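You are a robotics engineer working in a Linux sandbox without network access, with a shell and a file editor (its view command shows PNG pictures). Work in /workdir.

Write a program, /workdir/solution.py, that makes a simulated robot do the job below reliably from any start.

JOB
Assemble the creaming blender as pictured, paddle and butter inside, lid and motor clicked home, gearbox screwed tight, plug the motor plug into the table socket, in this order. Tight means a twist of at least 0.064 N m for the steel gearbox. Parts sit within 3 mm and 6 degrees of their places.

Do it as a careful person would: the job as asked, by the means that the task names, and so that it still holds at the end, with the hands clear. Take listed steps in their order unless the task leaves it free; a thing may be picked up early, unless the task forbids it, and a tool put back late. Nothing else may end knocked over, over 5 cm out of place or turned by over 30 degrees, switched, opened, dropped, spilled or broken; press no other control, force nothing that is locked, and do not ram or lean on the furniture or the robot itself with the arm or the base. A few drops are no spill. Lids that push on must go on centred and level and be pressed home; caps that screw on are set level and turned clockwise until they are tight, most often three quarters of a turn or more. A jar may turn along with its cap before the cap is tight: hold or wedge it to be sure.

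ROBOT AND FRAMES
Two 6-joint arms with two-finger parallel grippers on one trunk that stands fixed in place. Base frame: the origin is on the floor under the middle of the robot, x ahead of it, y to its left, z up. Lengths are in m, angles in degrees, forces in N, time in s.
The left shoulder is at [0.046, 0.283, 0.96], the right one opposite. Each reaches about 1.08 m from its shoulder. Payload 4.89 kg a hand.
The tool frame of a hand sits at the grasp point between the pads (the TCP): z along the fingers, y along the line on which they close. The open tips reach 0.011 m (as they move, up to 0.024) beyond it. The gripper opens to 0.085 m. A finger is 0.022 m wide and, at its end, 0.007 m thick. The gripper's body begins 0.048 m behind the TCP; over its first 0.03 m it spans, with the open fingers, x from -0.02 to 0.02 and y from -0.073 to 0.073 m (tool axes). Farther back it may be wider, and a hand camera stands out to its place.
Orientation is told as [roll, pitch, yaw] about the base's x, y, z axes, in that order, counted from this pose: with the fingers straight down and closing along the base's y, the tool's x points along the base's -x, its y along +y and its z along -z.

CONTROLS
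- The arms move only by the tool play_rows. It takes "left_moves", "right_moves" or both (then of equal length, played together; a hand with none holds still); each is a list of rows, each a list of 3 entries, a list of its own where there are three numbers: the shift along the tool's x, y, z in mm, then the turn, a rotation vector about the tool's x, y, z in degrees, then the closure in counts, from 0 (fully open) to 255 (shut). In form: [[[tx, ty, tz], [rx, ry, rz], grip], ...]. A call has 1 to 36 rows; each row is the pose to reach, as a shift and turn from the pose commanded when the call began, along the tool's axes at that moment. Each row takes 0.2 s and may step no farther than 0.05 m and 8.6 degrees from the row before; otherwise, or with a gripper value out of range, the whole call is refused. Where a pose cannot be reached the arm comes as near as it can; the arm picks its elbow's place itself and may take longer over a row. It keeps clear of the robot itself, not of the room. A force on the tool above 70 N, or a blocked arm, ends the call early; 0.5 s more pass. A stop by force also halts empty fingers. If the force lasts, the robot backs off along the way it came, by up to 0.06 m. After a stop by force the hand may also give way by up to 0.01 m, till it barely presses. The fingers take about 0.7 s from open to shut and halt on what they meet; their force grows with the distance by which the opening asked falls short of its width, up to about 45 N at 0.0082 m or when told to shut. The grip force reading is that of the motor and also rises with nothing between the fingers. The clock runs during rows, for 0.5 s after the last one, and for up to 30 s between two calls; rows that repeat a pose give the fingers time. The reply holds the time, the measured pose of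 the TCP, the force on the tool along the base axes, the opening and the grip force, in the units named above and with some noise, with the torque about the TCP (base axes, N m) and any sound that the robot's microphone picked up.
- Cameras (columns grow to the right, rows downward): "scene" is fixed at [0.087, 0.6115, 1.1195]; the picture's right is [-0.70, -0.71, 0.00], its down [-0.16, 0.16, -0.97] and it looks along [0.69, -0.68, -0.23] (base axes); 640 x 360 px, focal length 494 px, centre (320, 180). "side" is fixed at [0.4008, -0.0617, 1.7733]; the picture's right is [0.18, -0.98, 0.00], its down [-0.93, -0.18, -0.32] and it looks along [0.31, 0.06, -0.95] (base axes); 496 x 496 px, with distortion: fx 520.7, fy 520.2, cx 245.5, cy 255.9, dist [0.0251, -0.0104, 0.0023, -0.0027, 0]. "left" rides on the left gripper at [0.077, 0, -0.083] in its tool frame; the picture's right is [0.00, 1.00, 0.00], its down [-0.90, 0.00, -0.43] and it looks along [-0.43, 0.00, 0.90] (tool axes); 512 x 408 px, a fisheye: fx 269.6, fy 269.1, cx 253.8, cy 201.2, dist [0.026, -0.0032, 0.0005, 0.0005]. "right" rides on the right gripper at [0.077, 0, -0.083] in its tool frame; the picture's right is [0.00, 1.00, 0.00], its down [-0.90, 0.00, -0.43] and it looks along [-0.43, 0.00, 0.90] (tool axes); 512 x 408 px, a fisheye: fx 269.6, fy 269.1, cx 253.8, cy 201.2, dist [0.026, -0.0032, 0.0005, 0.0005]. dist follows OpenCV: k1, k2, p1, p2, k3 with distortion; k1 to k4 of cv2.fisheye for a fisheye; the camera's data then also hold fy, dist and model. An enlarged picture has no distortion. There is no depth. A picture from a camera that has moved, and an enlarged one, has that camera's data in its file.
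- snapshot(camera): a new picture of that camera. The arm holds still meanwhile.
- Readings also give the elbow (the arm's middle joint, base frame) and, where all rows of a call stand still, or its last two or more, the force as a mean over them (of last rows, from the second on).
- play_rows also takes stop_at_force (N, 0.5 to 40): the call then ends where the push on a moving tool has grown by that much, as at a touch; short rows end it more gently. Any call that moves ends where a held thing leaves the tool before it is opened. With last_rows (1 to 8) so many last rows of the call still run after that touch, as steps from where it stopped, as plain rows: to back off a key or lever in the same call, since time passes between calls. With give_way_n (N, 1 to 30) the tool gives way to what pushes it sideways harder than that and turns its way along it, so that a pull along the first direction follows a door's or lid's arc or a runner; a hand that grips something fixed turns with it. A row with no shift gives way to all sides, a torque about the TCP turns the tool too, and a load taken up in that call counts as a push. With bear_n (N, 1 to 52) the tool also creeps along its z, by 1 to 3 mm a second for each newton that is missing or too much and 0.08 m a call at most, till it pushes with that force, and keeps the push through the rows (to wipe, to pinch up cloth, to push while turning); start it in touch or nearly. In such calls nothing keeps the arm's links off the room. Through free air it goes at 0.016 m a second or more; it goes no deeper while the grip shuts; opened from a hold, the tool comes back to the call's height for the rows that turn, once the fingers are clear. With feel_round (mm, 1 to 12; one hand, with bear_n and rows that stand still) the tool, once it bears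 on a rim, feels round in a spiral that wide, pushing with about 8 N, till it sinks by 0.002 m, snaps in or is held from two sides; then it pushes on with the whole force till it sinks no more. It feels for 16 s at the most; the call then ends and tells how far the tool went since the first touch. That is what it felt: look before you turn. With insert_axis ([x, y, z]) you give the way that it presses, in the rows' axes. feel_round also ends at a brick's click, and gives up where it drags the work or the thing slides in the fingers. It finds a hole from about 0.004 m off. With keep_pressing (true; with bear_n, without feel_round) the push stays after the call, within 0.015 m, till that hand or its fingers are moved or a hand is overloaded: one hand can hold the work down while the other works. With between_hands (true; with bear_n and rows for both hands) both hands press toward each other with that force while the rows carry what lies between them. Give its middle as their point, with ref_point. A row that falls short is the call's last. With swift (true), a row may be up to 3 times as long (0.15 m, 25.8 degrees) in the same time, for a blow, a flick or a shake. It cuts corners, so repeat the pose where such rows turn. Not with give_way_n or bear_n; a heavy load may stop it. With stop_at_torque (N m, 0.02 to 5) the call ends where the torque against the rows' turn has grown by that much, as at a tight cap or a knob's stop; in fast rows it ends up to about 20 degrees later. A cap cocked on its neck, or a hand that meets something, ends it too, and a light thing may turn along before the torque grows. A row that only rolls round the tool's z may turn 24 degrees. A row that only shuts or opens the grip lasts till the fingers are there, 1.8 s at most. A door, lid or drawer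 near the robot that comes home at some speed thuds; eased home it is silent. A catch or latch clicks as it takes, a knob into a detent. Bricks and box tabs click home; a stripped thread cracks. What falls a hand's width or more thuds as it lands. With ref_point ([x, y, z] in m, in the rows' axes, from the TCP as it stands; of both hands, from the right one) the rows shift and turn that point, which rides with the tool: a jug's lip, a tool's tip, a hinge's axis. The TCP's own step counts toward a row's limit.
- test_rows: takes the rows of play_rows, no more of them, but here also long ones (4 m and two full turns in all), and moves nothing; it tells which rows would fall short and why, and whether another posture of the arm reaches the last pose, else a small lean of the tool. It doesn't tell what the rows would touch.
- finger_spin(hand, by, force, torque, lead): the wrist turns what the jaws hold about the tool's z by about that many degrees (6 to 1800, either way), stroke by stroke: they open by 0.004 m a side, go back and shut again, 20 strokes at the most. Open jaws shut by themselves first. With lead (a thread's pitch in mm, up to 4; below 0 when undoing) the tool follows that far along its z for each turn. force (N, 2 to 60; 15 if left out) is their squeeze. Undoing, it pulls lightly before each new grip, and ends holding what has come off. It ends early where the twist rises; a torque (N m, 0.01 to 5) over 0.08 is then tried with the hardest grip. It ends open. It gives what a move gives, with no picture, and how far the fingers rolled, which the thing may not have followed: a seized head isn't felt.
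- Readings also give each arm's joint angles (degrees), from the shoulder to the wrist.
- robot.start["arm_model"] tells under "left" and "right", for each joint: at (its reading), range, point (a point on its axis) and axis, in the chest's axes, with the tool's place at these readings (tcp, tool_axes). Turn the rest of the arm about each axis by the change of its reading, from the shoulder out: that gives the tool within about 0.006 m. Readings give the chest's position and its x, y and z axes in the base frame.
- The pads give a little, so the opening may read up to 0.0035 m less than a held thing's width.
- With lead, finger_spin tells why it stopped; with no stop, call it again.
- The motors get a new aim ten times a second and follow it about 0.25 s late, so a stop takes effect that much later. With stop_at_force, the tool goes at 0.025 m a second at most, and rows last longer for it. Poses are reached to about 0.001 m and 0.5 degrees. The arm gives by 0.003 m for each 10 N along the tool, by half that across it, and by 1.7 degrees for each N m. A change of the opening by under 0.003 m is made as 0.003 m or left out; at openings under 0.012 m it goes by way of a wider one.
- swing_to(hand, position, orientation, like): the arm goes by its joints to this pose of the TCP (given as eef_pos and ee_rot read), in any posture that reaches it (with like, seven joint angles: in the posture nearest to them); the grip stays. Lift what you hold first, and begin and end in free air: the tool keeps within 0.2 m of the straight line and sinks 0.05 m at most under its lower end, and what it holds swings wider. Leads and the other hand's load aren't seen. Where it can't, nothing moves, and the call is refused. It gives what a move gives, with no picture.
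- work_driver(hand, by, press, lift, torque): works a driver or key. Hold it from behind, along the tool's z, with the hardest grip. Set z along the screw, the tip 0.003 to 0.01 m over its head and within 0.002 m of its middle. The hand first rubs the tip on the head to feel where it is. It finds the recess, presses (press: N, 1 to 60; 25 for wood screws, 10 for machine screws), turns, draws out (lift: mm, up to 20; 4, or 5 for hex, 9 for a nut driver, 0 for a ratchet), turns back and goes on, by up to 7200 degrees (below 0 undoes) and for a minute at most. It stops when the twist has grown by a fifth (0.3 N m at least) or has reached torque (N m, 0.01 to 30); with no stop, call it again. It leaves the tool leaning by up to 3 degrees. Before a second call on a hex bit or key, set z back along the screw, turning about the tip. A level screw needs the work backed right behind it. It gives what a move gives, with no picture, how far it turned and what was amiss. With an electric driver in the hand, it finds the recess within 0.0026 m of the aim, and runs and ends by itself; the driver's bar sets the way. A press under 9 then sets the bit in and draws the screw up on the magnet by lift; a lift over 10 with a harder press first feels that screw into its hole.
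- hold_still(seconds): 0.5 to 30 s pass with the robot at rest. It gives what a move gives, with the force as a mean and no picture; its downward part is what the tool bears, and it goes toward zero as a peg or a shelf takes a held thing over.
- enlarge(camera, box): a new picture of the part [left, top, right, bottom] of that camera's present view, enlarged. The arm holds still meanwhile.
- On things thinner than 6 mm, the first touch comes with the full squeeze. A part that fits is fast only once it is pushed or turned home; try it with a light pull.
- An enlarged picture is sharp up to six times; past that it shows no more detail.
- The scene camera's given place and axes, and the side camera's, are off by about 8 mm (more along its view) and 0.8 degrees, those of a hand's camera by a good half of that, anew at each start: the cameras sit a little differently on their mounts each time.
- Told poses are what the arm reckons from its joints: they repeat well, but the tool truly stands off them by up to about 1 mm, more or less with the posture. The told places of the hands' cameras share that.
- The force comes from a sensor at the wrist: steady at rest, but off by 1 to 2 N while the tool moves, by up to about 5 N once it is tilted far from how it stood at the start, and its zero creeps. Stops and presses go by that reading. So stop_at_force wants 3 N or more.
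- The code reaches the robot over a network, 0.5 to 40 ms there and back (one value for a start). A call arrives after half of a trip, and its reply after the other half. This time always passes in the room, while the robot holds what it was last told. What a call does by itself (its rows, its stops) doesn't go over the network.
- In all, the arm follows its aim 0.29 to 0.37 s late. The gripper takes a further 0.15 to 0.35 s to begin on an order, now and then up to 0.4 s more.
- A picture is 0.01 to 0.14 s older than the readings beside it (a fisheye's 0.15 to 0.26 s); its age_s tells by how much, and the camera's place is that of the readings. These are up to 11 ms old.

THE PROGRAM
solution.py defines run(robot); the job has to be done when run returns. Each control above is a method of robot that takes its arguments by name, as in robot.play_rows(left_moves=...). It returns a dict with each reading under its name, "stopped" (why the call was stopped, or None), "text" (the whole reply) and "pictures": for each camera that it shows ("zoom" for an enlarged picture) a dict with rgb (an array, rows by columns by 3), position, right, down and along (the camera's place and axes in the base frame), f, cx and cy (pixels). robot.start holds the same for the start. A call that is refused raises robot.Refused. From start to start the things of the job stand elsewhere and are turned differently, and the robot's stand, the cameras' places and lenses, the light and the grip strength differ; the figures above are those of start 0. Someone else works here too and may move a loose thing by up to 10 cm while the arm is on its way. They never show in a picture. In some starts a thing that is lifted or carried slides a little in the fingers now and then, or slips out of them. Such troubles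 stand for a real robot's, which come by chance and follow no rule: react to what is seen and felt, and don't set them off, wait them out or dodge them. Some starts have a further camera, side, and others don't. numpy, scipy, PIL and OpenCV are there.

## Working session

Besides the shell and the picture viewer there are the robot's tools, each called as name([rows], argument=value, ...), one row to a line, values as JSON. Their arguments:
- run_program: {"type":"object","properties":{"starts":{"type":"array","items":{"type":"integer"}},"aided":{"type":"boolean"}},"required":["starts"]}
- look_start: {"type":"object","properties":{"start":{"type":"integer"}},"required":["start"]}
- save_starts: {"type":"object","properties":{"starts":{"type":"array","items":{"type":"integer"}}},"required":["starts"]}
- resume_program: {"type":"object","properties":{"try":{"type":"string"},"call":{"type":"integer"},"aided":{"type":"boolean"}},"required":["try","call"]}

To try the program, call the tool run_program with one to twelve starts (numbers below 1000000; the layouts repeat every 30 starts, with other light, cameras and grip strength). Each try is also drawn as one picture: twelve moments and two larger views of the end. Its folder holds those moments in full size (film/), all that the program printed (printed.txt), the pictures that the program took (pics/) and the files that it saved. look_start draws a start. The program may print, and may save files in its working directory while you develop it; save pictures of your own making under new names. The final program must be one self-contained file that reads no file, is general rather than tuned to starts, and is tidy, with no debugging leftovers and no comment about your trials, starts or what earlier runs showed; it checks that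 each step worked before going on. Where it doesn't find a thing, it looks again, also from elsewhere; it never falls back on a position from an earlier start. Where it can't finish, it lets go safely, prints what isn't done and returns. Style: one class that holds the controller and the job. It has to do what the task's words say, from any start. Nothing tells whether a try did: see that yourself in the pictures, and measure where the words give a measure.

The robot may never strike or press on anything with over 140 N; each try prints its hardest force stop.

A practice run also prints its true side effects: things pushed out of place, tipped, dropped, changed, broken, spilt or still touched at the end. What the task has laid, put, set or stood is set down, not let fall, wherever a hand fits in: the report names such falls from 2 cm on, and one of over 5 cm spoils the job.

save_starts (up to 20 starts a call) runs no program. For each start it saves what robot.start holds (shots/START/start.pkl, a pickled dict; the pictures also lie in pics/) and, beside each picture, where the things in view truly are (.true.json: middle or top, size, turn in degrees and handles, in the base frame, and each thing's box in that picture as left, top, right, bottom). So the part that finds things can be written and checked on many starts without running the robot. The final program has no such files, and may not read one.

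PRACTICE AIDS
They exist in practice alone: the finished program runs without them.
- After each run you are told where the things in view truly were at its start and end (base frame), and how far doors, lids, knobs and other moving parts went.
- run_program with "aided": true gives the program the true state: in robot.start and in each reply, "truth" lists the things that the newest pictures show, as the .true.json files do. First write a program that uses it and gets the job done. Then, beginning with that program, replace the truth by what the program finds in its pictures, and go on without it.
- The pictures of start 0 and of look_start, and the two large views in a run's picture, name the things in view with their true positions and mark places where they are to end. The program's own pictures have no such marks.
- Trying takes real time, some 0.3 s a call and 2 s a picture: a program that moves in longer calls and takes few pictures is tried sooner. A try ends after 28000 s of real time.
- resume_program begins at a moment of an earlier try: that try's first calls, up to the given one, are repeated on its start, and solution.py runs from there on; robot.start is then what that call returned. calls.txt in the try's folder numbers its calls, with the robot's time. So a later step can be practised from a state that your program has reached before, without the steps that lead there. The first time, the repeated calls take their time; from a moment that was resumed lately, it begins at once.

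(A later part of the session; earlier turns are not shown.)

```bash
cd /workdir; cat dev/p2_parts.py; cat dev/dev.py; tail -25 solution.py
```

```text
# ---------------------------------------------------------------- the parts (sizes in mm)

def ring(radius, z, count=48):
    a = np.linspace(0, 2 * np.pi, count, endpoint=False)
    return np.c_[radius * np.cos(a), radius * np.sin(a), np.full(count, float(z))] * MM


def square(half, z):
    side = np.c_[np.full(12, half), np.linspace(-0.8, 0.8, 12) * half, np.full(12, z)] * MM
    return apply(turn(Z, [0, 90, 180, 270]), side).reshape(-1, 3)


def turned(*profile):
    """The convex pieces of a round body, from its (radius, height) profile."""
    return [np.vstack([ring(*a), ring(*b)]) for a, b in zip(profile, profile[1:])]


def block(size, middle, radius):
    """A box with rounded edges."""
    k = np.arange(90) + 0.5
    h = 1 - k / 45
    ball = np.c_[np.sqrt(1 - h * h) * np.cos(2.4 * k), np.sqrt(1 - h * h) * np.sin(2.4 * k), h]
    corners = 2 * np.array(list(np.ndindex(2, 2, 2))) - 1
    points = [c * (np.array(size) / 2 - radius) + radius * np.vstack([ball[(ball * c > 0).all(1)], np.diag(c)])
              for c in corners]
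    return (np.vstack(points) + middle) * MM


def along_x(points, y, z):
    return apply(pose([0, y * MM, z * MM]) @ turn(Y, 90), points)


def shape(solids=(), sign=0, marks=(), bands=()):
    """Convex pieces, circles on a face and circles round a side. A sign tells a bright (1) from a dark (-1) inside."""
    return dict(solids=list(solids), sign=sign, marks=list(marks), bands=list(bands),
                middle=np.vstack(list(solids) + [mark for mark, _ in marks]).mean(0))


def pad(y):
    """The dark face of an open finger, in the tool's frame."""
    corners = [apply(pose(np.multiply([x, y + side, 7], MM)) @ turn(X, 90), ring(4, 0, 16))
               for x in (-7, 7) for side in (-0.6, 0.6)]
    return np.vstack(corners + [block((22, 0, 0), (0, y, -26.5), 0)])


SHAPES = dict(
    pads=shape([pad(-43.45), pad(43.45)], -1),
    tub=shape(marks=[(ring(62.3, 85, 72), 1), (ring(58.7, 85, 72), -1)]),
    paddle=shape(turned((11, 0), (12, 1), (12, 5), (8, 18), (8, 67), (4.5, 71), (4.5, 87.5), (2.5, 92))
                 + [block((44, 4, 18), (x, 0, 11), 1.4) for x in (-30, 30)], 0, [(ring(8, 67, 24), 0)]),
    butter=shape([block((26, 26, 26), (0, 0, 13), 2)], 1, [(square(12.4, 25.4), 0)]),
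    lid=shape(turned((66.4, 0), (66.5, 11.5), (64.3, 14)) + turned((21, 14), (21, 32.5), (19.6, 34)),
              marks=[(ring(5.5, 34, 32), -1), (ring(19.6, 34), 0)]),
    gearbox=shape(turned((25.5, 0), (26.5, 1), (26.7, 14), (25.1, 44), (24, 46)),
                  marks=[(ring(24, 46), 0), (ring(16.5, 46), 0), (ring(14.5, 44), 0)]),
    motor=shape(turned((12, 0), (13.8, 2), (13.8, 15)) + turned((6, 174), (4, 188))
                + turned((22.6, 15), (25.5, 27), (27, 55), (26, 87), (22.4, 120.5), (22.2, 147), (23.5, 161), (19, 174)),
                bands=[ring(22.2, 147.3), ring(22.6, 15)]),
    plug=shape([block((34, 36, 18), (0, 0, 9), 5), along_x(turned((4, -29), (6, -17))[0], 0, 9)]
               + [along_x(pin, y, 9) for y in (-9.5, 9.5) for pin in turned((2, 17), (2, 35), (1, 36))]),
    socket=shape([block((9.4, 84, 84), (4.7, 0, 44), 3), block((51, 92.4, 86), (35.5, 0, 43), 4.5)], 1,
                 [(along_x(ring(2.7, 0, 20), y, 44)[::-1], -1) for y in (-9.5, 9.5)]
                 + [(along_x(ring(r, 0, 36), 0, 44)[::-1], sign) for r, sign in ((24.2, 1), (25.3, -1))]),
    holder=shape(turned((45, 0), (45, 6), (30, 20)), marks=[(ring(30, 20), 0)]),
)

def rest(x, z, pitch, roll=0):
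    return pose([x * MM, 0, z * MM]) @ turn(Y, pitch) @ turn(Z, roll)


# The ways a part rests on the table: its pose, the heights at which its outline is sharp, the turn to search.
RESTS = dict(
    tub=[(pose(), [85], 0)],
    socket=[(pose(), [85], 180)],
    holder=[(pose(), [10], 0)],
    lid=[(pose(), [10], 0), (rest(0, 34, 180), [30], 0)],
    gearbox=[(pose(), [46], 0), (rest(0, 46, 180), [46], 0), (rest(-23, 27.5, 93), [26], 360)],
    motor=[(rest(0, 4, 0), [165], 0), (rest(-94, 29, 92, 180), [25], 360)],
    plug=[(pose(), [10], 360)],
    paddle=[(pose(), [3, 20, 65], 180), (rest(-30, 12.3, 93.7, 90), [10], 360)],
    butter=[(rest(0, 3, 0), [25], 90)],
)

# The height of each part's foot over the tub's when it is home.
SEATS = dict(tub=0, paddle=6 * MM, butter=6 * MM, lid=75 * MM, gearbox=89 * MM, motor=120 * MM)
BESIDE_BLADES = turn(Z, [90, -90]) @ pose(28 * MM * X)  # the cubes' places, seen from the paddle
PLUGGED = pose([-17 * MM, 0, 35.5 * MM])  # the plug's place, seen from the socket


def skin(solids, spacing=4 * MM):
    """Points spread over the surface of convex pieces."""
    points = []
    for solid in solids:
        for a, b, c in solid[ConvexHull(solid, qhull_options='QJ').simplices]:
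            n = int(np.linalg.norm([b - a, c - a, c - b], axis=1).max() / spacing * 1.5) + 2
            u, v = np.array(np.triu_indices(n)) / (n - 1)
            points.append(a + np.outer(u, b - c) + np.outer(v, c - a))
    points = np.vstack(points)
    return points[np.unique(np.round(points / spacing), axis=0, return_index=True)[1]]


SKINS = {kind: skin(SHAPES[kind]['solids']) for kind in RESTS if kind != 'tub'}
SKINS['tub'] = np.vstack([ring(r, z, 96) for z in range(5, 86, 4) for r in (59, 62)])


# ---------------------------------------------------------------- the hand

OPEN = 85 * MM


def tip(opening):
    """How far the fingertips reach beyond the grasp point."""
    return np.sqrt(0.0575 ** 2 - (opening / 2 - 0.0055) ** 2) - 0.033


def hand_balls(opening):
    """The hand as balls (x, y, z, radius) in the tool's frame."""
    y, z = opening / MM / 2, tip(opening) / MM
    chain = lambda a, b, count, xs, radius: [(x, side * v, w, radius) for v, w in np.linspace(a, b, count)
                                             for x in xs for side in (-1, 1)]
    return MM * np.array(
        chain((y + 3.7, z - 4), (y + 3.7, z - 34), 5, (-7, 0, 7), 4)
        + chain((y + 5, z - 18), (y + 10, z - 44), 3, (-3, 3), 6)
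        + chain((y + 22, z - 53), (56, -76), 3, (-6, 6), 8)
        + chain((y + 7, z - 47), (16, -72), 3, (-12, 0, 12), 7.5)
        + chain((12, -58), (28, -70), 2, (-10, 10), 10)
        + [(0, 0, z, 38) for z in (-108, -130, -155)] + [(0, 0, z, 45) for z in (-190, -242)]
        + [(-40, -12, -107, 19), (-40, 12, -107, 19), (82, 0, -97, 23), (55, 0, -115, 12)])


def grips(point, beyond, width, tilts, rise=True):
    """Tool poses that close along y on a part, the tips a little beyond a point, leaning by each of the tilts.

    With rise, the point is the lowest that a fingertip may come to.
    """
    tilts = np.array(tilts, float)
    angle = np.radians(tilts)
    lift = rise * (beyond * np.cos(angle) + 9 * np.abs(np.sin(angle)))
    return (pose((point + np.outer(lift, Z)) * MM) @ turn(Y, -tilts) @ DOWN
            @ pose([0, 0, beyond * MM - tip(width * MM)]))


ROUND = turn(Z, np.arange(0, 360, 10))
LEANS = [0, 10, -10, 20, -20, 30, -30, 40, -40]
FLIP = turn(Z, 180)
ALONG_MOTOR = pose([0, 0, 80 * MM]) @ turn(Y, 90)
ROCKED = pose(9 * MM * Z) @ turn(X, [0, 12, -12]) @ pose(-9 * MM * Z)

# The turns under which a part grips the same, its grips (best first), its width there and the opening to come with.
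Grips = namedtuple('Grips', 'turns holds width opening')

# The grips in which the parts are put in their places.
FITTING = dict(
    tub=Grips(ROUND, grips((0, 60.5, 64), 12, 4, LEANS), 4 * MM, 30 * MM),
    paddle=Grips(ROUND, np.vstack([grips((0, 0, z), 14, 16, LEANS) for z in (46, 54)]), 16 * MM, 40 * MM),
    butter=Grips(ROUND[::9], grips((-5, 0, 18), 0, 26, [0]) @ turn(Z, [0, 180]), 26 * MM, 38 * MM),
    lid=Grips(ROUND, grips((0, 0, 17), 8, 42, LEANS), 42 * MM, 60 * MM),
    gearbox=Grips(ROUND, grips((0, 0, 6), 12, 52, LEANS), 52 * MM, 68 * MM),
    motor=Grips(ROUND, ALONG_MOTOR @ grips((0, 0, 0), 14, 52, [30, 35, 25, 40, 20, 45, 15, 10, 5, 0], False) @ FLIP,
                52 * MM, 68 * MM),
    plug=Grips(ROCKED, grips((-2, 0, 3), 6, 36, [20, 15, 25, 30]), 36 * MM, 50 * MM),
)

# The grips for only moving a part that lies out of reach or hemmed in.
MOVING = dict(
    FITTING,
    butter=FITTING['butter']._replace(holds=grips((0, 0, 8), 4, 26, LEANS)),
    lid=FITTING['lid']._replace(holds=grips((0, 0, 17), 8, 42, LEANS + [50, -50])),
    gearbox=FITTING['gearbox']._replace(holds=grips((0, 0, 6), 10, 52, LEANS + [50, -50, 60, -60])),
    paddle=FITTING['paddle']._replace(holds=grips((0, 0, 40), 10, 16, LEANS + [50, -50, 60, -60])),
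    motor=FITTING['motor']._replace(holds=(ALONG_MOTOR @ grips((0, 0, 0), 14, 52, [0, 15, -15, 30, -30, 45, -45], False)
                                           [:, None] @ turn(Z, [180, 0])).reshape(-1, 4, 4)),
    plug=FITTING['plug']._replace(holds=(grips((-2, 0, 3), 6, 36, LEANS)[:, None] @ turn(Z, [0, 180])).reshape(-1, 4, 4)),
)

# The grips for picking up a part that has fallen over.
RIGHTING = dict(
    paddle=FITTING['paddle']._replace(holds=grips((0, 0, 34), 5, 16, [90, -90, 105, -105, 75, -75, 120, -120], False)),
    lid=Grips(ROUND, turn(Y, 180) @ grips((0, 64.5, -8), 4, 4, [0, 15, -15, 30, -30]), 4 * MM, 20 * MM),
    gearbox=FITTING['gearbox']._replace(holds=grips((0, 0, 16), 8, 52, np.arange(180, -180, -15), False)),
)

# The poses of the shut hand for a push along x, the fingertips at the origin.
PUSHES = (spin([(a, b, 0) for a in (0, 18, -18, 36, -36) for b in (0, 18, -18, 36)])[:, None]
          @ ROUND[::9] @ DOWN @ pose(-tip(0) * Z)).reshape(-1, 4, 4)


# ---------------------------------------------------------------- development harness
import pickle, time, os, traceback
np.set_printoptions(suppress=True, precision=4, linewidth=200)
KEY={'round creaming tub':'tub','creaming paddle':'paddle','butter cube':'butter','creaming tub lid':'lid','steel gearbox':'gearbox','blender motor':'motor','motor plug':'plug','table socket':'socket'}
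CENTRE=dict(tub=(0,0,42.5),paddle=(0,0,46),butter=(0,0,13),lid=(0,0,17),gearbox=(0,0,23),motor=(0,0,94),plug=(9.5,0,9),socket=(11,0,44),holder=(0,0,10))
STATE=('arms','lenses','cameras','corrections','openings','hand','held','in_hand','taken_from','table','bare','extent','walls','at','stack','grips','misses','cord_in_way')
class Dev(Assembler):
    first_step=0; calls=0; last_step=99
    def __init__(s, robot, state=None):
        s.file=open('log.txt','w',buffering=1); s.looks=[]
        if state:
            s.robot=robot; s.reading=dict(robot.start); s.clicked=False; s.__dict__.update(pickle.load(open(state,'rb')))
        else: super().__init__(robot)
    def call(s, control, **kw):
        r=super().call(control, **kw); s.calls+=1
        extra=[l[:160] for l in r['text'].split('\n') if l and not l.startswith(('left','right','chest','clock','picture','zoom'))]
        if control=='play_rows' and extra: s.log('   reply',extra,s.reading[s.hand+'_force'])
        if control=='play_rows' and 'left the tool' in r['text']: s.log('   DROP',s.held,np.round(place(s.tool()),3))
        return r
    def log(s,*a):
        if a[0] in('measure','held'):
            _,name,T,q,pic=a; c=apply(T,np.array([CENTRE[kind(name)]])*MM)[0]
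            tr=[t for t in s.reading.get('truth',[]) if KEY.get(t['name'])==kind(name)]; tr=min(tr,key=lambda t:np.linalg.norm(c-t['centre']),default=None)
            old=s.at[name] if a[0]=='measure' else pic['tool']@s.in_hand; ax=np.eye(3) if a[0]=='measure' else pic['tool'][:3,:3]
            s.looks.append(dict(what=a[0],name=name,T=T,old=old,q=q,call=s.calls,truth=tr,cover=s.cover(pic['tool'],a[0]=='measure'),pic={k:v for k,v in pic.items() if k not in('soft','tones')}))
            a=[a[0],name,'q %.2f'%q,'moved',np.round((c-apply(old,np.array([CENTRE[kind(name)]])*MM)[0])@ax*1e3,1),np.round(rotvec(T@np.linalg.inv(old))@ax,1)]
            if tr: a+=['ERR',np.round((c-tr['centre'])*1e3,1),'tilt %.1f/%s'%(lean(T),tr['tilt'])]
        print('#%d %.0fs'%(s.calls,s.reading['clock']),*a,file=s.file)
    def survey(s):
        p=super().survey(); s.surveys=getattr(s,'surveys',0)+1; s.log('survey',len(p))
        pickle.dump(dict(pictures=p,truth=s.reading.get('truth'),start={k:v for k,v in s.robot.start.items()}),open('survey%d.pkl'%s.surveys,'wb')); return p
    def attempt(s,label,step):
        if s.first_step>s.last_step: return False
        pickle.dump({**{k:getattr(s,k,None) for k in STATE if k!='grips'},'grips':None,'first_step':s.first_step,'calls':s.calls},open('state%d.pkl'%s.first_step,'wb'))
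        s.log('=== step',s.first_step,label)
        def logged():
            try: step()
            except Exception as e: s.log('!!!',repr(e)); raise
        ok=super().attempt(label,logged); s.first_step+=1; return ok
def topple(d,name,angle,xy,up=0):
    G=pose([*xy,d.table])@ROUND[::2]@turn(Y,angle)@turn(Z,90*(name=='paddle')); G[:,2,3]+=up+d.table-apply(G[0],SKINS[name])[:,2].min()
    g=MOVING[name]._replace(holds=MOVING[name].holds[3:])
    if name=='paddle': g=g._replace(turns=ROUND[[9,27]]); G=G
    assert d.take(name,g,lambda:G@(turn(Z,90) if name=='paddle' else pose()))
    T=G[d.choose_goal(G)]; aim=lambda h:pose(h*Z)@T@np.linalg.inv(d.in_hand)
    d.travel(aim(0.04)); d.feel(aim(0),0.01); d.put(name,T); d.let_go(OPEN,0.08)
def run(robot):
    d=Dev(robot,RESUME); d.last_step=LAST
    try: d.do_job()
    finally: pickle.dump(d.looks,open('looks.pkl','wb')); d.log('end')
def topple(d,name,angle,xy,up=0):
    G=pose([*xy,d.table])@ROUND[::2]@turn(Y,angle)@turn(Z,90*(name=='paddle')); G[:,2,3]+=up+d.table-apply(G[0],SKINS[name])[:,2].min()
    g=MOVING[name]._replace(holds=MOVING[name].holds[3:])
    if name=='paddle': g=g._replace(turns=ROUND[[9,27]]); G=G
    assert d.take(name,g,lambda:G@(turn(Z,90) if name=='paddle' else pose()))
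    T=G[d.choose_goal(G)]; aim=lambda h:pose(h*Z)@T@np.linalg.inv(d.in_hand)
    d.travel(aim(0.04)); d.feel(aim(0),0.01); d.put(name,T); d.let_go(OPEN,0.08)
def run(robot):
    d=Dev(robot,RESUME); d.last_step=LAST
    try: d.do_job()
    finally: pickle.dump(d.looks,open('looks.pkl','wb')); d.log('end')
RESUME='/workdir/runs/018_start82/state5.pkl'; LAST=99
def run(robot):
    d=Dev(robot,RESUME)
    def truth(*k):
        d.call('snapshot',camera='scene'); a=list(d.reading['truth']); d.call('snapshot',camera=d.hand); return {KEY[t['name']]:t for t in a+d.reading['truth'] if KEY.get(t['name']) in k}
    try:
        topple(d,'lid',112,(0.85,0.25))
        d.call('hold_still',seconds=2); print(truth('lid'), d.calls)
        d.at['lid']=pose([0.85,0.25,d.table]); d.find_parts(); print(d.at['lid'])
        pickle.dump({**{k:getattr(d,k,None) for k in STATE if k!='grips'},'grips':None,'first_step':5,'calls':d.calls},open('state5.pkl','wb')); print(d.calls)
        T=d.at['lid']; d.use('left')
        for tilt,up in((0,0.16),(35,0.12)):
            d.travel(pose(place(T)*[1,1,0]+[0,0,d.table+up])@turn(Y,-tilt)@DOWN@pose([0,0,0])); d.measure('lid')
    finally: pickle.dump(d.looks,open('looks.pkl','wb'))
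```

resume_program(try="018_start82", call=78, aided=true)

```text
start 82: the program ran to its end; ended at 239 s after 37 calls; force stops 0; side effects: none; picture: runs/019_start82/film.png
truly, at the start (base frame, m): round creaming tub middle [0.816, 0.028, 0.782], turned -87.0 degrees; creaming paddle middle [0.806, 0.231, 0.786], turned -53.0 degrees; butter cube middle [0.674, 0.262, 0.757], turned -82.0 degrees; butter cube middle [0.677, 0.208, 0.757], turned -91.0 degrees; creaming tub lid middle [0.949, 0.223, 0.757], turned -73.0 degrees; steel gearbox middle [0.671, 0.031, 0.763], turned -107.0 degrees; blender motor middle [1.003, -0.017, 0.766], turned 169.0 degrees; motor plug middle [0.711, -0.188, 0.749], turned -86.0 degrees; table socket middle [0.846, -0.245, 0.784], turned -90.0 degrees; butter plate middle [0.675, 0.235, 0.744], turned -87.0 degrees; brownie middle [0.73, 0.38, 0.752], turned -96.0 degrees
truly, at the end (base frame, m): round creaming tub middle [0.817, 0.026, 0.782], turned -87.0 degrees; creaming paddle middle [0.817, 0.026, 0.792], turned -69.0 degrees; butter cube middle [0.791, 0.017, 0.759], turned -160.0 degrees; butter cube middle [0.843, 0.036, 0.759], turned -69.0 degrees; creaming tub lid middle [0.848, 0.275, 0.757], turned -15.0 degrees; steel gearbox middle [0.671, 0.031, 0.763], turned -107.0 degrees; blender motor middle [1.003, -0.017, 0.766], turned 169.0 degrees; motor plug middle [0.711, -0.188, 0.749], turned -86.0 degrees; table socket middle [0.846, -0.245, 0.784], turned -90.0 degrees; brownie middle [0.73, 0.38, 0.752], turned -96.0 degrees; butter plate middle [0.675, 0.235, 0.744], turned -87.0 degrees; pink cake box right inner wall middle [0.733, 0.474, 0.741], turned to 0.0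 degrees (shut 90.0, open 0.0); pink cake box right wall top middle [0.733, 0.505, 0.741], turned to -0.0 degrees (shut 90.0, open 0.0); pink cake box right back ear middle [0.804, 0.551, 0.741], turned to 0.0 degrees (shut 90.0, open 0.0); pink cake box right lid wing middle [0.876, 0.557, 0.741], turned to 0.0 degrees (shut 90.0, open 0.0); pink cake box right outer wall middle [0.733, 0.537, 0.741], turned to -0.0 degrees (shut 90.0, open 0.0)
truly, parts that move: pink cake box right inner wall turns from 90 (shut) to 0 (open) degrees: 0 at the start, 0 to 0 on the way, 0 at the end; pink cake box right wall top turns from 90 (shut) to 0 (open) degrees: -0 at the start, -0 to -0 on the way, -0 at the end; pink cake box right outer wall turns from 90 (shut) to 0 (open) degrees: -0 at the start, -0 to -0 on the way, -0 at the end; pink cake box right front ear turns from 90 (shut) to 0 (open) degrees: -0 at the start, -0 to -0 on the way, -0 at the end; pink cake box right back ear turns from 90 (shut) to 0 (open) degrees: 0 at the start, 0 to 0 on the way, 0 at the end; pink cake box right lid wing turns from 90 (shut) to 0 (open) degrees: 0 at the start, 0 to 0 on the way, 0 at the end
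{'lid': {'name': 'creaming tub lid', 'centre': [0.848, 0.275, 0.757], 'size': [0.133, 0.133, 0.034], 'yaw': -15.0, 'tilt': 180, 'foot_top_z': [0.74, 0.774]}} 92
[[-1.     -0.     -0.      0.8452]
 [-0.      1.     -0.      0.273 ]
 [ 0.     -0.     -1.      0.7719]
 [ 0.      0.      0.      1.    ]]
111
```

```bash
cd /workdir; cat runs/019_start82/log.txt | cut -c1-220; cat dev/lk.py; ls runs/019_start82/pics | tail -5; cat dev/m.py
```

```text
#78 153s grip lid 1.07 ('left', array([  5.,  61.,  71., 172.,  93.,   4.]), 40)
#80 157s measure lid q 0.67 moved [1.3 0.6 0.7] [-0.  0. -0.] ERR [ 1.1  0.1 -0.3] tilt 0.0/0
#83 163s grasp lid 0.0407 36.8
#84 165s lifted [0.5, -0.5, -0.7] [0.07, 0.01, 0.07] [-0.   -0.01  1.  ]
#111 207s survey 12
#111 207s detect tub 1 [0.58] 0 0
#111 207s detect socket 4 [0.43 0.13 0.08 0.05] 0 0
#111 207s detect holder 4 [0.44 0.21 0.2  0.16] 0 0
#111 207s detect lid 46 [0.37 0.29 0.28 0.28] 1 180
#111 207s detect gearbox 4 [0.61 0.55 0.37 0.36] 0 0
#111 207s detect motor 3 [0.61 0.26 0.23] 1 92
#111 207s detect plug 2 [0.68 0.5 ] 0 0
#113 237s measure lid q 0.61 moved [4.5 1.9 0.4] [-0.  0. -0.] ERR [ 1.6 -0.  -1.7] tilt 180.0/180
#115 239s measure lid q 0.60 moved [-0.3  0.1  0.5] [-0.  0. -0.] ERR [ 1.3  0.1 -1.2] tilt 180.0/180
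# lk.py RUN call[,call..] : draws looks with outlines
import sys,glob; exec(open('/workdir/solution.py').read())
out=[]
for run,calls in zip(sys.argv[1::2],sys.argv[2::2]):
    L=pickle.load(open(sorted(glob.glob('/workdir/runs/*'+run+'*'))[-1]+'/looks.pkl','rb'))
    for c in calls.split(','):
        ls=[l for l in L if l['call']==int(c)]; pic=ls[0]['pic']; S=400/max(pic['rgb'].shape[:2])
        im=cv2.resize(pic['rgb'][...,::-1],None,fx=S,fy=S,interpolation=cv2.INTER_AREA); im=np.ascontiguousarray(np.clip(255*(im/255.)**0.8,0,255).astype(np.uint8))
        for l in ls:
            for T,col in((l['old'],(255,0,0)),(l['T'],(0,0,255))):
                p=outline(SHAPES[kind(l['name'])],T,place(pic['eye']),70)[0]; p=p[in_view(pic,p,l['cover'])]
                for u in project(pic,p): cv2.circle(im,tuple(np.round((u+.5)*S-.5).astype(int)),1,col,-1) if col[2] else cv2.circle(im,tuple(np.round((u+.5)*S-.5).astype(int)),0,col,-1)
        o=np.zeros((400,400,3),np.uint8); o[:im.shape[0],:im.shape[1]]=im; cv2.putText(o,f'{run[-3:]} #{c}',(4,16),0,.5,(0,255,0),1); out.append(o)
n=min(4,len(out)); out+=[out[0]*0]*(-len(out)%n)
cv2.imwrite('/tmp/a.png',np.vstack([np.hstack(out[i:i+n]) for i in range(0,len(out),n)]))
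132_right.png
137_zoom.json
137_zoom.png
139_zoom.json
139_zoom.png
import sys,glob,cv2,numpy as np
# montage: m.py rundir pattern cols size
d=sys.argv[1]; 
if d=='last': d=sorted(glob.glob('/workdir/runs/*'))[-1]
elif not d.startswith('/'): d=glob.glob('/workdir/runs/'+d+'*')[0]
fs=sorted(sum([glob.glob(d+'/pics/'+p+'.png') for p in sys.argv[2].split(',')],[])); fs=[f for f in fs if '/000_' not in f]
cols=int(sys.argv[3]); w=int(sys.argv[4]); hh=int(sys.argv[5]) if len(sys.argv)>5 else w*4//5
if len(sys.argv)>6: fs=eval('fs['+sys.argv[6]+']')
ims=[]
for f in fs:
    im=cv2.imread(f); s=min(w/im.shape[1],hh/im.shape[0]); im=cv2.resize(im,None,fx=s,fy=s,interpolation=cv2.INTER_AREA)
    o=np.zeros((hh,w,3),np.uint8); o[:im.shape[0],:im.shape[1]]=im[:hh,:w]; cv2.putText(o,f.split('/')[-1][:-4],(3,14),0,0.5,(0,255,0),1); ims.append(o)
while len(ims)%cols: ims.append(ims[0]*0)
cv2.imwrite('/tmp/a.png',np.vstack([np.hstack(ims[i:i+cols]) for i in range(0,len(ims),cols)])); print(len(fs))
```

```bash
cd /workdir; python3 dev/m.py 019 '13[79]_zoom' 2 700 700
```

```text
2
```

View /tmp/a.png

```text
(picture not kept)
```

```bash
cd /workdir; cat dev/p3_see.py; cat dev/p1_geo.py
```

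```text
# ---------------------------------------------------------------- seeing

def camera_pose(picture):
    return pose(picture['position'], np.transpose([picture[k] for k in ('right', 'down', 'along')]))


def project(picture, points):
    """The pixels (as array indices) at which points show."""
    v = (points - place(picture['eye'])) @ picture['eye'][:3, :3]
    r = np.hypot(v[..., 0], v[..., 1]) + 1e-12
    if picture.get('model') == 'fisheye':
        angle = np.arctan2(r, v[..., 2])
        scale = angle * np.polyval([*picture['dist'][::-1], 1], angle ** 2) / r
    else:
        scale = 1 / np.maximum(v[..., 2], 1e-3)
    focal = np.array([picture['f'], picture.get('fy', picture['f'])])
    return v[..., :2] * scale[..., None] * focal + [picture['cx'] - 0.5, picture['cy'] - 0.5]


def rays(picture, pixels):
    """The directions of a fisheye's pixels in the camera's own axes."""
    xy = (pixels + 0.5 - [picture['cx'], picture['cy']]) / [picture['f'], picture['fy']]
    angle = r = np.linalg.norm(xy, axis=1) + 1e-12
    for _ in range(6):
        angle = r / np.polyval([*picture['dist'][::-1], 1], angle ** 2)
    return np.c_[xy * (np.sin(angle) / r)[:, None], np.cos(angle)]


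def sample(image, pixels, **border):
    return cv2.remap(image, pixels.astype(np.float32), None, cv2.INTER_LINEAR, **border)


def in_view(picture, points, cover=None):
    """Which points lie in the picture and behind none of the covering balls."""
    at = project(picture, points)
    seen = (at > 3).all(1) & (at < np.array(picture['rgb'].shape[1::-1]) - 4).all(1)
    if cover is not None:
        ways, balls = points - place(picture['eye']), cover[:, :3] - place(picture['eye'])
        depth = unit(ways) @ balls.T
        seen &= ~(((balls ** 2).sum(1) - depth ** 2 < cover[:, 3] ** 2) & (depth > 0)
                  & (depth < np.linalg.norm(ways, axis=1)[:, None] + 2 * MM)).any(1)
    return seen


def outline(model, T, eye, count=140):
    """Points on the edges that a shape shows to an eye, with their outward directions and signs."""
    eye = apply(np.linalg.inv(T), eye[None])[0]
    found = [(np.zeros((0, 3)), np.zeros((0, 3)), np.zeros(0))]
    if model['solids']:
        look = unit(model['middle'] - eye)
        side = unit(np.cross(look, np.eye(3)[np.argmin(np.abs(look))]))
        plane = np.array([side, np.cross(look, side)])
        flat = lambda v: (v - eye) @ plane.T / ((v - eye) @ look)[:, None]
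        hulls = []
        for solid in model['solids']:
            rim = solid[cv2.convexHull((flat(solid) * 1e3).astype(np.float32), returnPoints=False)[:, 0]]
            edge = np.roll(flat(rim), -1, 0) - flat(rim)
            length = np.linalg.norm(edge, axis=1) + 1e-12
            normal = np.c_[edge[:, 1], -edge[:, 0]] / length[:, None]
            hulls.append((rim, length, normal, (flat(rim) * normal).sum(1)))
        step = 2 * np.ptp(flat(np.vstack([hull[0] for hull in hulls])), axis=0).sum() / count
        for i, (rim, length, normal, _) in enumerate(hulls):
            run = np.r_[0, np.cumsum(length)]
            at = np.arange(step / 2, run[-1], step)
            k = np.searchsorted(run, at) - 1
            edge = (np.roll(rim, -1, 0) - rim)[k]
            points = rim[k] + edge * ((at - run[k]) / length[k])[:, None]
            out = np.cross(edge, points - eye)
            out *= np.sign((out * (normal[k] @ plane)).sum(1))[:, None]
            bare = np.ones(len(k), bool)
            for j, (_, _, other, offset) in enumerate(hulls):
                bare &= (flat(points) @ other.T - offset).max(1) > (1e-4 if j < i else -1e-4) - (j == i)
                bare &= ((flat(points) + 1e-3 * normal[k]) @ other.T - offset).max(1) > 0
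            found.append((points[bare], out[bare], np.full(bare.sum(), model['sign'])))
    for points, sign in model['marks']:
        out = np.cross(np.roll(points, -1, 0) - np.roll(points, 1, 0), points - eye)
        if (out * (points - points.mean(0))).sum() < 0:
            found.append((points, -out, np.full(len(points), sign)))
    for points in model['bands']:
        out = np.cross(np.roll(points, -1, 0) - np.roll(points, 1, 0), points - eye)
        near = (unit(points - points.mean(0)) * unit(eye - points)).sum(1) > 0.3
        found.append((points[near], out[near], np.zeros(near.sum())))
    points, out, signs = map(np.concatenate, zip(*found))
    return apply(T, points), unit(out) @ T[:3, :3].T, signs


def edges(picture, points, out, signs, reach):
    """The five strongest edges across each outline point: their offsets and strengths, and a pixel's size."""
    pixel = 1.0 if picture.get('model') else 2.0
    if 'soft' not in picture:
        picture['soft'] = cv2.GaussianBlur(picture['rgb'].astype(np.float32), (0, 0), 0.6 * pixel)
    at = project(picture, points)
    way = (project(picture, points + out * MM) - at) / MM
    size = 1 / (np.linalg.norm(way, axis=1) + 1e-9)
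    step = np.maximum(reach / 16, size * pixel / 2)[:, None]
    k = np.arange(-18, 19)
    line = at[:, None] + way[:, None] * (step * k)[..., None]
    aside = (np.c_[-way[:, 1], way[:, 0]] * size[:, None])[:, None]
    colour = sum(sample(picture['soft'], line + o * aside, borderMode=cv2.BORDER_REPLICATE)
                 for o in (-1.5, 0, 1.5)) / 3
    inner, outer = colour[:, :-2], colour[:, 2:]
    change = (inner - outer) / ((inner + outer).mean(2, keepdims=True) / 2 + 25)
    strength = np.sqrt(change.mean(2) ** 2 + 4 * change.var(2)) * (signs[:, None] * change.mean(2) >= 0)
    a, b, c = strength[:, :-2], strength[:, 1:-1], strength[:, 2:]
    peak = b * ((b > a) & (b >= c))
    offset = (k[2:-2] + (peak > 0) * 0.5 * (a - c) / np.minimum(a - 2 * b + c, -1e-9)) * step
    best = np.argsort(-peak, 1)[:, :5]
    peak, offset = np.take_along_axis(peak, best, 1), np.take_along_axis(offset, best, 1)
    return offset, peak ** 2 / (peak ** 2 + 0.05 ** 2), size


def fit(model, T, pictures, spread, reach=0.008, count=140, axes=np.eye(4), cover=None):
    """Moves a shape onto its edges in the pictures. Returns its pose and the share of its outline that was found.

    spread holds how far it may be off, in mm and degrees, along and about the given axes.
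    """
    spread = np.maximum(np.r_[np.multiply(spread[:3], MM), np.radians(spread[3:])], 1e-7)
    axes, moved, rng = axes[:3, :3], np.zeros(6), np.random.default_rng(0)
    while True:
        pivot, found = apply(T, model['middle'][None])[0], []
        for picture in pictures:
            points, out, signs = outline(model, T, place(picture['eye']), count)
            seen = in_view(picture, points, cover)
            if seen.any():
                found.append((np.c_[out @ axes, np.cross(points - pivot, out) @ axes][seen],
                              *edges(picture, points[seen], out[seen], signs[seen], reach)))
        if sum(len(part[0]) for part in found) < 20:
            return T, 0.0
        slope, offset, weight, size = map(np.concatenate, zip(*found))
        blur = np.maximum(0.8 * size, max(reach / 6, 0.25 * MM))[:, None]
        match = lambda x: weight * np.exp(-0.5 * (((x @ slope.T)[..., None] - offset) / blur) ** 2)
        range_ = np.linalg.cholesky(np.linalg.inv(slope.T @ slope / len(slope) * (6 / reach) ** 2
                                                  + np.diag(spread ** -2)))
        x = np.zeros(6)
        for scale in (1.5, 0.75, 0.4):
            trials = x + np.vstack([np.zeros(6), rng.normal(size=(150, 6)) @ range_.T * scale])
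            x = trials[np.argmax(match(trials).max(2).mean(1) - 0.01 * (((trials + moved) / spread) ** 2).sum(1))]
        for _ in range(8):
            score = match(x)
            aim, score = offset[np.arange(len(offset)), score.argmax(1)], score.max(1)
            pull = slope.T * score / blur[:, 0] ** 2 / len(slope)
            x = np.linalg.solve(pull @ slope + np.diag(0.03 / spread ** 2), pull @ aim - 0.03 * moved / spread ** 2)
        moved += x
        T = pose(pivot + axes @ x[:3]) @ spin(np.degrees(axes @ x[3:])) @ pose(-pivot) @ T
        if reach < 0.002:
            return T, float(score.mean())
        reach /= 2


def matched_rays(pictures):
    """Pairs of rays that meet in the same spot of the room: the two pictures' numbers and the two rays."""
    features = []
    for picture in pictures:
        grey = cv2.cvtColor(picture['rgb'], cv2.COLOR_RGB2GRAY)
        finder = cv2.SIFT_create(contrastThreshold=0.012, enable_precise_upscale=True)
        spots, looks = finder.detectAndCompute(grey, beside_fingers(grey.shape).astype(np.uint8))
        small = np.array([spot.size < 9 for spot in spots])
        features.append((rays(picture, np.array([spot.pt for spot in spots])[small]),
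                         np.sqrt(looks / looks.sum(1, keepdims=True))[small]))
    pairs = []
    for i, j in zip(*np.triu_indices(len(pictures), 1)):
        (a, a_looks), (b, b_looks), A, B = features[i], features[j], pictures[i]['eye'], pictures[j]['eye']
        planes = unit(np.cross(place(A) - place(B), a @ A[:3, :3].T))
        alike = a_looks @ b_looks.T * (np.abs(planes @ B[:3, :3] @ b.T) < 0.07)
        best = alike.argmax(1)
        second, first = np.sqrt(np.maximum(2 - 2 * np.sort(alike, 1)[:, -2:], 0)).T
        good = (alike.argmax(0)[best] == np.arange(len(a))) & (first < 0.75 * second) & (first < 0.5)
        pairs.append((np.full(good.sum(), i), np.full(good.sum(), j), a[good], b[best[good]]))
    return map(np.concatenate, zip(*pairs))


def beside_fingers(size):
    """The part of a hand camera's picture that the open hand leaves free."""
    free = np.ones(size[:2], bool)
    free[235:, :180] = free[235:, -180:] = free[370:] = False
    return free


def calibrate(pictures):
    """How a hand camera truly sits against its told pose: the room gives its turn, its open fingers its place."""
    first = pictures[0]
    i, j, a, b = matched_rays(pictures)
    told = np.array([picture['eye'] for picture in pictures])

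    def misses(mount):
        eyes = told @ mount
        u, v = np.einsum('nij,nj->ni', eyes[i, :3, :3], a), np.einsum('nij,nj->ni', eyes[j, :3, :3], b)
        m, n = np.cross(place(eyes[i]) - place(eyes[j]), u), np.cross(place(eyes[i]) - place(eyes[j]), v)
        return first['f'] * (m * v).sum(1) / np.sqrt((m * m + n * n).sum(1))

    def solve(mount, unknowns):
        x = np.zeros(unknowns)
        for scale in (3, 1, 0.3):
            x = least_squares(lambda x: np.r_[misses(mount(x)), x / 20], x, loss='cauchy', f_scale=scale).x
        return mount(x)

    rough = solve(lambda x: pose(x[:3] * MM) @ spin(x[3:]), 6)
    fingers = dict(first, eye=first['eye'] @ rough, rgb=np.median([picture['rgb'] for picture in pictures], 0))
    pads, quality = fit(SHAPES['pads'], first['tool'], [fingers], (3, 3, 3, 0, 0, 0), 0.004)
    if quality < 0.4:
        return rough
    true, seen = place(between(first['eye'], first['tool'])), place(between(fingers['eye'], pads))
    return solve(lambda x: pose(true) @ spin(x) @ pose(-seen), 3)


GRID = 2 * MM
FIELD = np.stack(np.meshgrid(np.arange(0.46, 1.16, GRID), np.arange(-0.44, 0.56, GRID), indexing='ij'), -1)


def level(pictures, height):
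    """The table's field from above, sharp at one height: the median of the pictures' balanced log colours."""
    points = np.dstack([FIELD, np.full(FIELD.shape[:2], height)])
    views = []
    for picture in pictures:
        if 'tones' not in picture:
            tones = np.log(picture['rgb'].astype(np.float32) + 4)
            tones[~beside_fingers(tones.shape)] = np.nan
            picture['tones'] = tones - np.nanmedian(sample(tones, project(picture, points[110:250, 130:360]),
                                                           borderValue=[np.nan] * 3), (0, 1))
        views.append(sample(picture['tones'], project(picture, points), borderValue=[np.nan] * 3))
    views = np.sort(views, 0)
    count = np.isfinite(views).sum(0, keepdims=True)
    return np.take_along_axis(views, np.vstack([(count - 1) // 2, count // 2]) % len(views), 0).mean(0)


def grain(image):
    """For each cell, how clearly an edge runs through it and which way, as a doubled angle."""
    slope = cv2.Sobel(image, cv2.CV_32F, 0, 1) / 8 + 1j * cv2.Sobel(image, cv2.CV_32F, 1, 0) / 8
    doubled = np.nan_to_num(slope.mean(2) ** 2 + 4 * ((slope - slope.mean(2, keepdims=True)) ** 2).mean(2))
    doubled /= np.abs(doubled) + 0.04 ** 2
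    return [cv2.GaussianBlur(part.astype(np.float32), (0, 0), 0.8) for part in (doubled.real, doubled.imag)]


def likely_places(model, rest, edge_maps, span, allowed, count):
    """The best (score, x, y, yaw) matches of a shape's outline from above, with an edge map for each height."""
    points, out, _ = outline(model, rest, np.array([0, 0, 0.8]), 200)
    layer = np.abs(points[:, 2:] / MM - list(edge_maps)).argmin(1)
    half = int(np.linalg.norm(points[:, :2], axis=1).max() / GRID) + 2
    best, best_yaw = np.full(allowed.shape, -1.0), np.zeros(allowed.shape)
    for yaw in np.arange(-span / 2, span / 2 + 1, 100 / half):
        spots = np.round(apply(turn(Z, yaw), points)[:, :2] / GRID).astype(int) + half
        score = 0
        for k, edge_map in enumerate(edge_maps.values()):
            stamp = np.zeros((2 * half + 1, 2 * half + 1), complex)
            np.add.at(stamp, tuple(spots[layer == k].T), np.exp(2j * np.radians(heading(out[layer == k]) + yaw)))
            for a, b in zip(edge_map, (stamp.real, stamp.imag)):
                score += cv2.filter2D(a, -1, b, borderType=cv2.BORDER_CONSTANT) / (layer == k).sum() / len(edge_maps)
        best_yaw[score > best] = yaw
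        best = np.maximum(best, score)
    best[~allowed] = -1
    found = []
    while len(found) < count and best.max() > 0:
        cell = np.unravel_index(best.argmax(), best.shape)
        found.append((best[cell], *FIELD[cell], best_yaw[cell]))
        best[np.linalg.norm(FIELD - FIELD[cell], axis=2) < 0.015] = -1
    return found


def cells(points):
    """The indices of the field's cells under points."""
    index = np.round((points[..., :2] - FIELD[0, 0]) / GRID).astype(int)
    return tuple(np.moveaxis(np.clip(index, 0, np.array(FIELD.shape[:2]) - 1), -1, 0))


def around(T, radius):
    return np.linalg.norm(FIELD - place(T)[:2], axis=2) < radius


def disc(radius):
    return cv2.getStructuringElement(cv2.MORPH_ELLIPSE, (2 * int(radius / GRID) + 1,) * 2)


def footprint(points, margin):
    """The cells under a part, and up to a margin around it."""
    mask = cv2.fillConvexPoly(np.zeros(FIELD.shape[:2], np.uint8), cv2.convexHull(np.c_[cells(points)[::-1]]), 1)
    return cv2.dilate(mask, disc(margin)) > 0


def patches(mask, width, area):
    """The parts of a mask that are at least so wide and so large, each as its cells' places."""
    count, labels = cv2.connectedComponents(cv2.morphologyEx(mask.astype(np.uint8), cv2.MORPH_OPEN, disc(width / 2)))
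    return [FIELD[labels == k] for k in range(1, count) if (labels == k).sum() * GRID ** 2 > area]


def table_top(tones):
    """From a level picture of the table: where it is bare, and where it extends."""
    with np.errstate(invalid='ignore'):
        bare = (tones.std(2) < 0.06) & (np.abs(tones.mean(2) + 0.05) < 0.3)
    extent = cv2.erode(footprint(np.vstack(patches(bare, 0.02, 0.01)), 0).astype(np.uint8), disc(0.008)) > 0
    return bare & extent, extent


def things(covered, area):
    """The corners of each thing of at least some area that covers a part of the table."""
    covered = cv2.morphologyEx(covered.astype(np.uint8), cv2.MORPH_CLOSE, disc(0.012))
    return [patch[ConvexHull(patch).vertices] for patch in patches(covered, 0.04, area)]


def wall(corners, foot, back):
    """Points on a wall through some corners that leans back a little less than the boards with the pictures do."""
    line = np.vstack([np.linspace(a, b, int(np.linalg.norm(a - b) / 0.008) + 2)
                      for a, b in zip(corners, np.roll(corners, 1, 0))])
    return np.vstack([np.c_[line, np.full(len(line), foot + z)] + 0.45 * z * back for z in np.arange(0, 0.2, 0.01)])


def cord_near(pictures, tub):
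    """Whether a bright line runs over the tub's mouth."""
    for height in (0.082, 0.09, 0.098):
        tones = np.nan_to_num(level(pictures, tub[2, 3] + height).mean(2))
        if (cv2.morphologyEx(tones, cv2.MORPH_TOPHAT, disc(0.008))[around(tub, 0.05)] > 0.25).sum() > 25:
            return True
    return False
"""Assembles the creaming blender and plugs it in.

Both hand cameras survey the table and are calibrated on the way. The parts are found by fitting their
outlines to the pictures. Each part is then taken with a grip that is planned for reach and clearance,
measured in the hand, set in place by touch and checked. Poses are 4 x 4 matrices in the base frame.
"""
from collections import namedtuple

import cv2
import numpy as np
from scipy.optimize import least_squares
from scipy.spatial import ConvexHull, cKDTree
from scipy.spatial.distance import cdist
from scipy.spatial.transform import Rotation

X, Y, Z = np.eye(3)
MM = 0.001


# ---------------------------------------------------------------- poses

def unit(v):
    return v / np.linalg.norm(v, axis=-1, keepdims=True)


def pose(p=(0, 0, 0), R=np.eye(3)):
    p, R = np.asarray(p, float), np.asarray(R, float)
    T = np.zeros(np.broadcast_shapes(p.shape[:-1], R.shape[:-2]) + (4, 4))
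    T[..., :3, :3], T[..., :3, 3], T[..., 3, 3] = R, p, 1
    return T


def spin(vector):
    """The turn about the origin by a rotation vector in degrees."""
    vector = np.asarray(vector, float)
    R = Rotation.from_rotvec(vector.reshape(-1, 3), degrees=True).as_matrix()
    return pose(R=R.reshape(vector.shape + (3,)))


def turn(axis, degrees):
    return spin(np.multiply.outer(degrees, axis))


def rotvec(T):
    return Rotation.from_matrix(T[..., :3, :3]).as_rotvec(degrees=True)


def place(T):
    return T[..., :3, 3]


def apply(T, points):
    return points @ np.swapaxes(T[..., :3, :3], -1, -2) + place(T)[..., None, :]


def between(a, b):
    """The pose b as seen from the pose a."""
    return np.linalg.inv(a) @ b


def heading(v):
    return np.degrees(np.arctan2(v[..., 1], v[..., 0]))


def lean(T):
    """The angle of a pose's z axis from the vertical."""
    return np.degrees(np.arccos(np.clip(T[..., 2, 2], -1, 1)))


def gap(a, b):
    """The level distance between two poses."""
    return np.linalg.norm((place(a) - place(b))[..., :2], axis=-1)


def effort(path, step):
    """How many rows it takes to each pose of a path, at a step in metres and a turn to match."""
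    moves = between(path[:-1], path[1:])
    rows = np.maximum(np.linalg.norm(place(moves), axis=1), np.linalg.norm(rotvec(moves), axis=1) / 190) / step
    return np.r_[0, np.cumsum(rows + 1e-9)]


def spaced(path, count):
    """So many poses, evenly spread along a path after its first."""
    run = effort(path, 1)
    at = np.linspace(0, run[-1], count + 1)[1:]
    k = np.clip(np.searchsorted(run, at) - 1, 0, len(path) - 2)
    share, moves = ((at - run[k]) / np.diff(run)[k])[:, None], between(path[k], path[k + 1])
    return path[k] @ pose(place(moves) * share) @ spin(rotvec(moves) * share)


DOWN = turn(Y, 180)


# ---------------------------------------------------------------- the arms

def arm_geometry(model, chest):
    point, axis = np.array(model['point']), np.array(model['axis'])
    side = np.sign(axis[0, 2])
    link = lambda a, b: np.linalg.norm(np.cross(point[b] - point[a], axis[1]))
    return dict(base=point[0] + chest, side=side, upper=link(1, 3), fore=link(3, 4),
                offset=(point[6] - point[0]) @ axis[1], wrist=-side * (point[6] - point[5]) @ axis[5],
                tool=abs((model['tcp'] - point[5]) @ model['tool_axes'][2]),
                limits=np.delete(model['range'], 2, 0))


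def joints(arm, T):
    """The six joint angles for tool poses, and the reach that is left over."""
    x, z = T[..., :3, 0], T[..., :3, 2]
    wrist = place(T) - arm['tool'] * z - arm['base']
    across = np.clip(arm['offset'] / np.hypot(wrist[..., 0], wrist[..., 1]), -1, 1)
    swing = np.arctan2(wrist[..., 1], wrist[..., 0]) - np.arcsin(across)
    out = np.stack([np.cos(swing), np.sin(swing), 0 * swing], -1)
    normal = np.cross(Z, out)
    link = unit(np.cross(z, normal) + 1e-12)
    end = wrist - arm['wrist'] * link
    r, h, a, b = (end * out).sum(-1), end[..., 2], arm['upper'], arm['fore']
    elbow = np.arccos(np.clip((r * r + h * h - a * a - b * b) / (2 * a * b), -1, 1))
    shoulder = np.arctan2(r, h) - np.arctan2(b * np.sin(elbow), a + b * np.cos(elbow))
    pitch = np.pi / 2 + shoulder + elbow - np.arctan2((link * out).sum(-1), link[..., 2])
    yaw = np.arccos(np.clip(arm['side'] * (z * normal).sum(-1), -1, 1))
    roll = arm['side'] * np.arctan2((np.cross(x, link) * z).sum(-1), -(link * x).sum(-1))
    q = np.degrees(np.stack([arm['side'] * swing, shoulder, elbow, pitch, yaw, roll], -1))
    q[..., 3] = (q[..., 3] + 76) % 360 - 76
    return q, a + b - np.hypot(r, h)


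def linkage(arm, q):
    """The tool poses for joint angles, and the corners of the arm from the elbow on."""
    swing, shoulder, elbow, pitch, yaw, roll = np.radians(np.moveaxis(q, -1, 0))[..., None]
    out = np.cos(swing) * X + arm['side'] * np.sin(swing) * Y
    normal = np.cross(Z, out)
    along = lambda angle: np.sin(angle) * out + np.cos(angle) * Z
    bend = arm['base'] + arm['upper'] * along(shoulder)
    end = bend + arm['fore'] * along(shoulder + elbow)
    link = along(np.pi / 2 + shoulder + elbow - pitch)
    knee = end + arm['offset'] * normal
    wrist = knee + arm['wrist'] * link
    z = np.sin(yaw) * np.cross(normal, link) + arm['side'] * np.cos(yaw) * normal
    x = -link * np.cos(roll) + np.cross(link, z) * np.sin(arm['side'] * roll)
    T = pose(wrist + arm['tool'] * z, np.stack([x, np.cross(z, x), z], -1))
    return T, np.stack([bend, end, knee, wrist], -2)


def reaches(arm, T, slack=0.006):
    """Whether the arm takes tool poses with some reach and joint travel to spare, and its wrist well bent."""
    q, left = joints(arm, T)
    within = (q > arm['limits'][:, 0] + 6) & (q < arm['limits'][:, 1] - 6)
    return within.all(-1) & (left > slack) & (np.abs(q[..., 4] - 90) < 68)
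```

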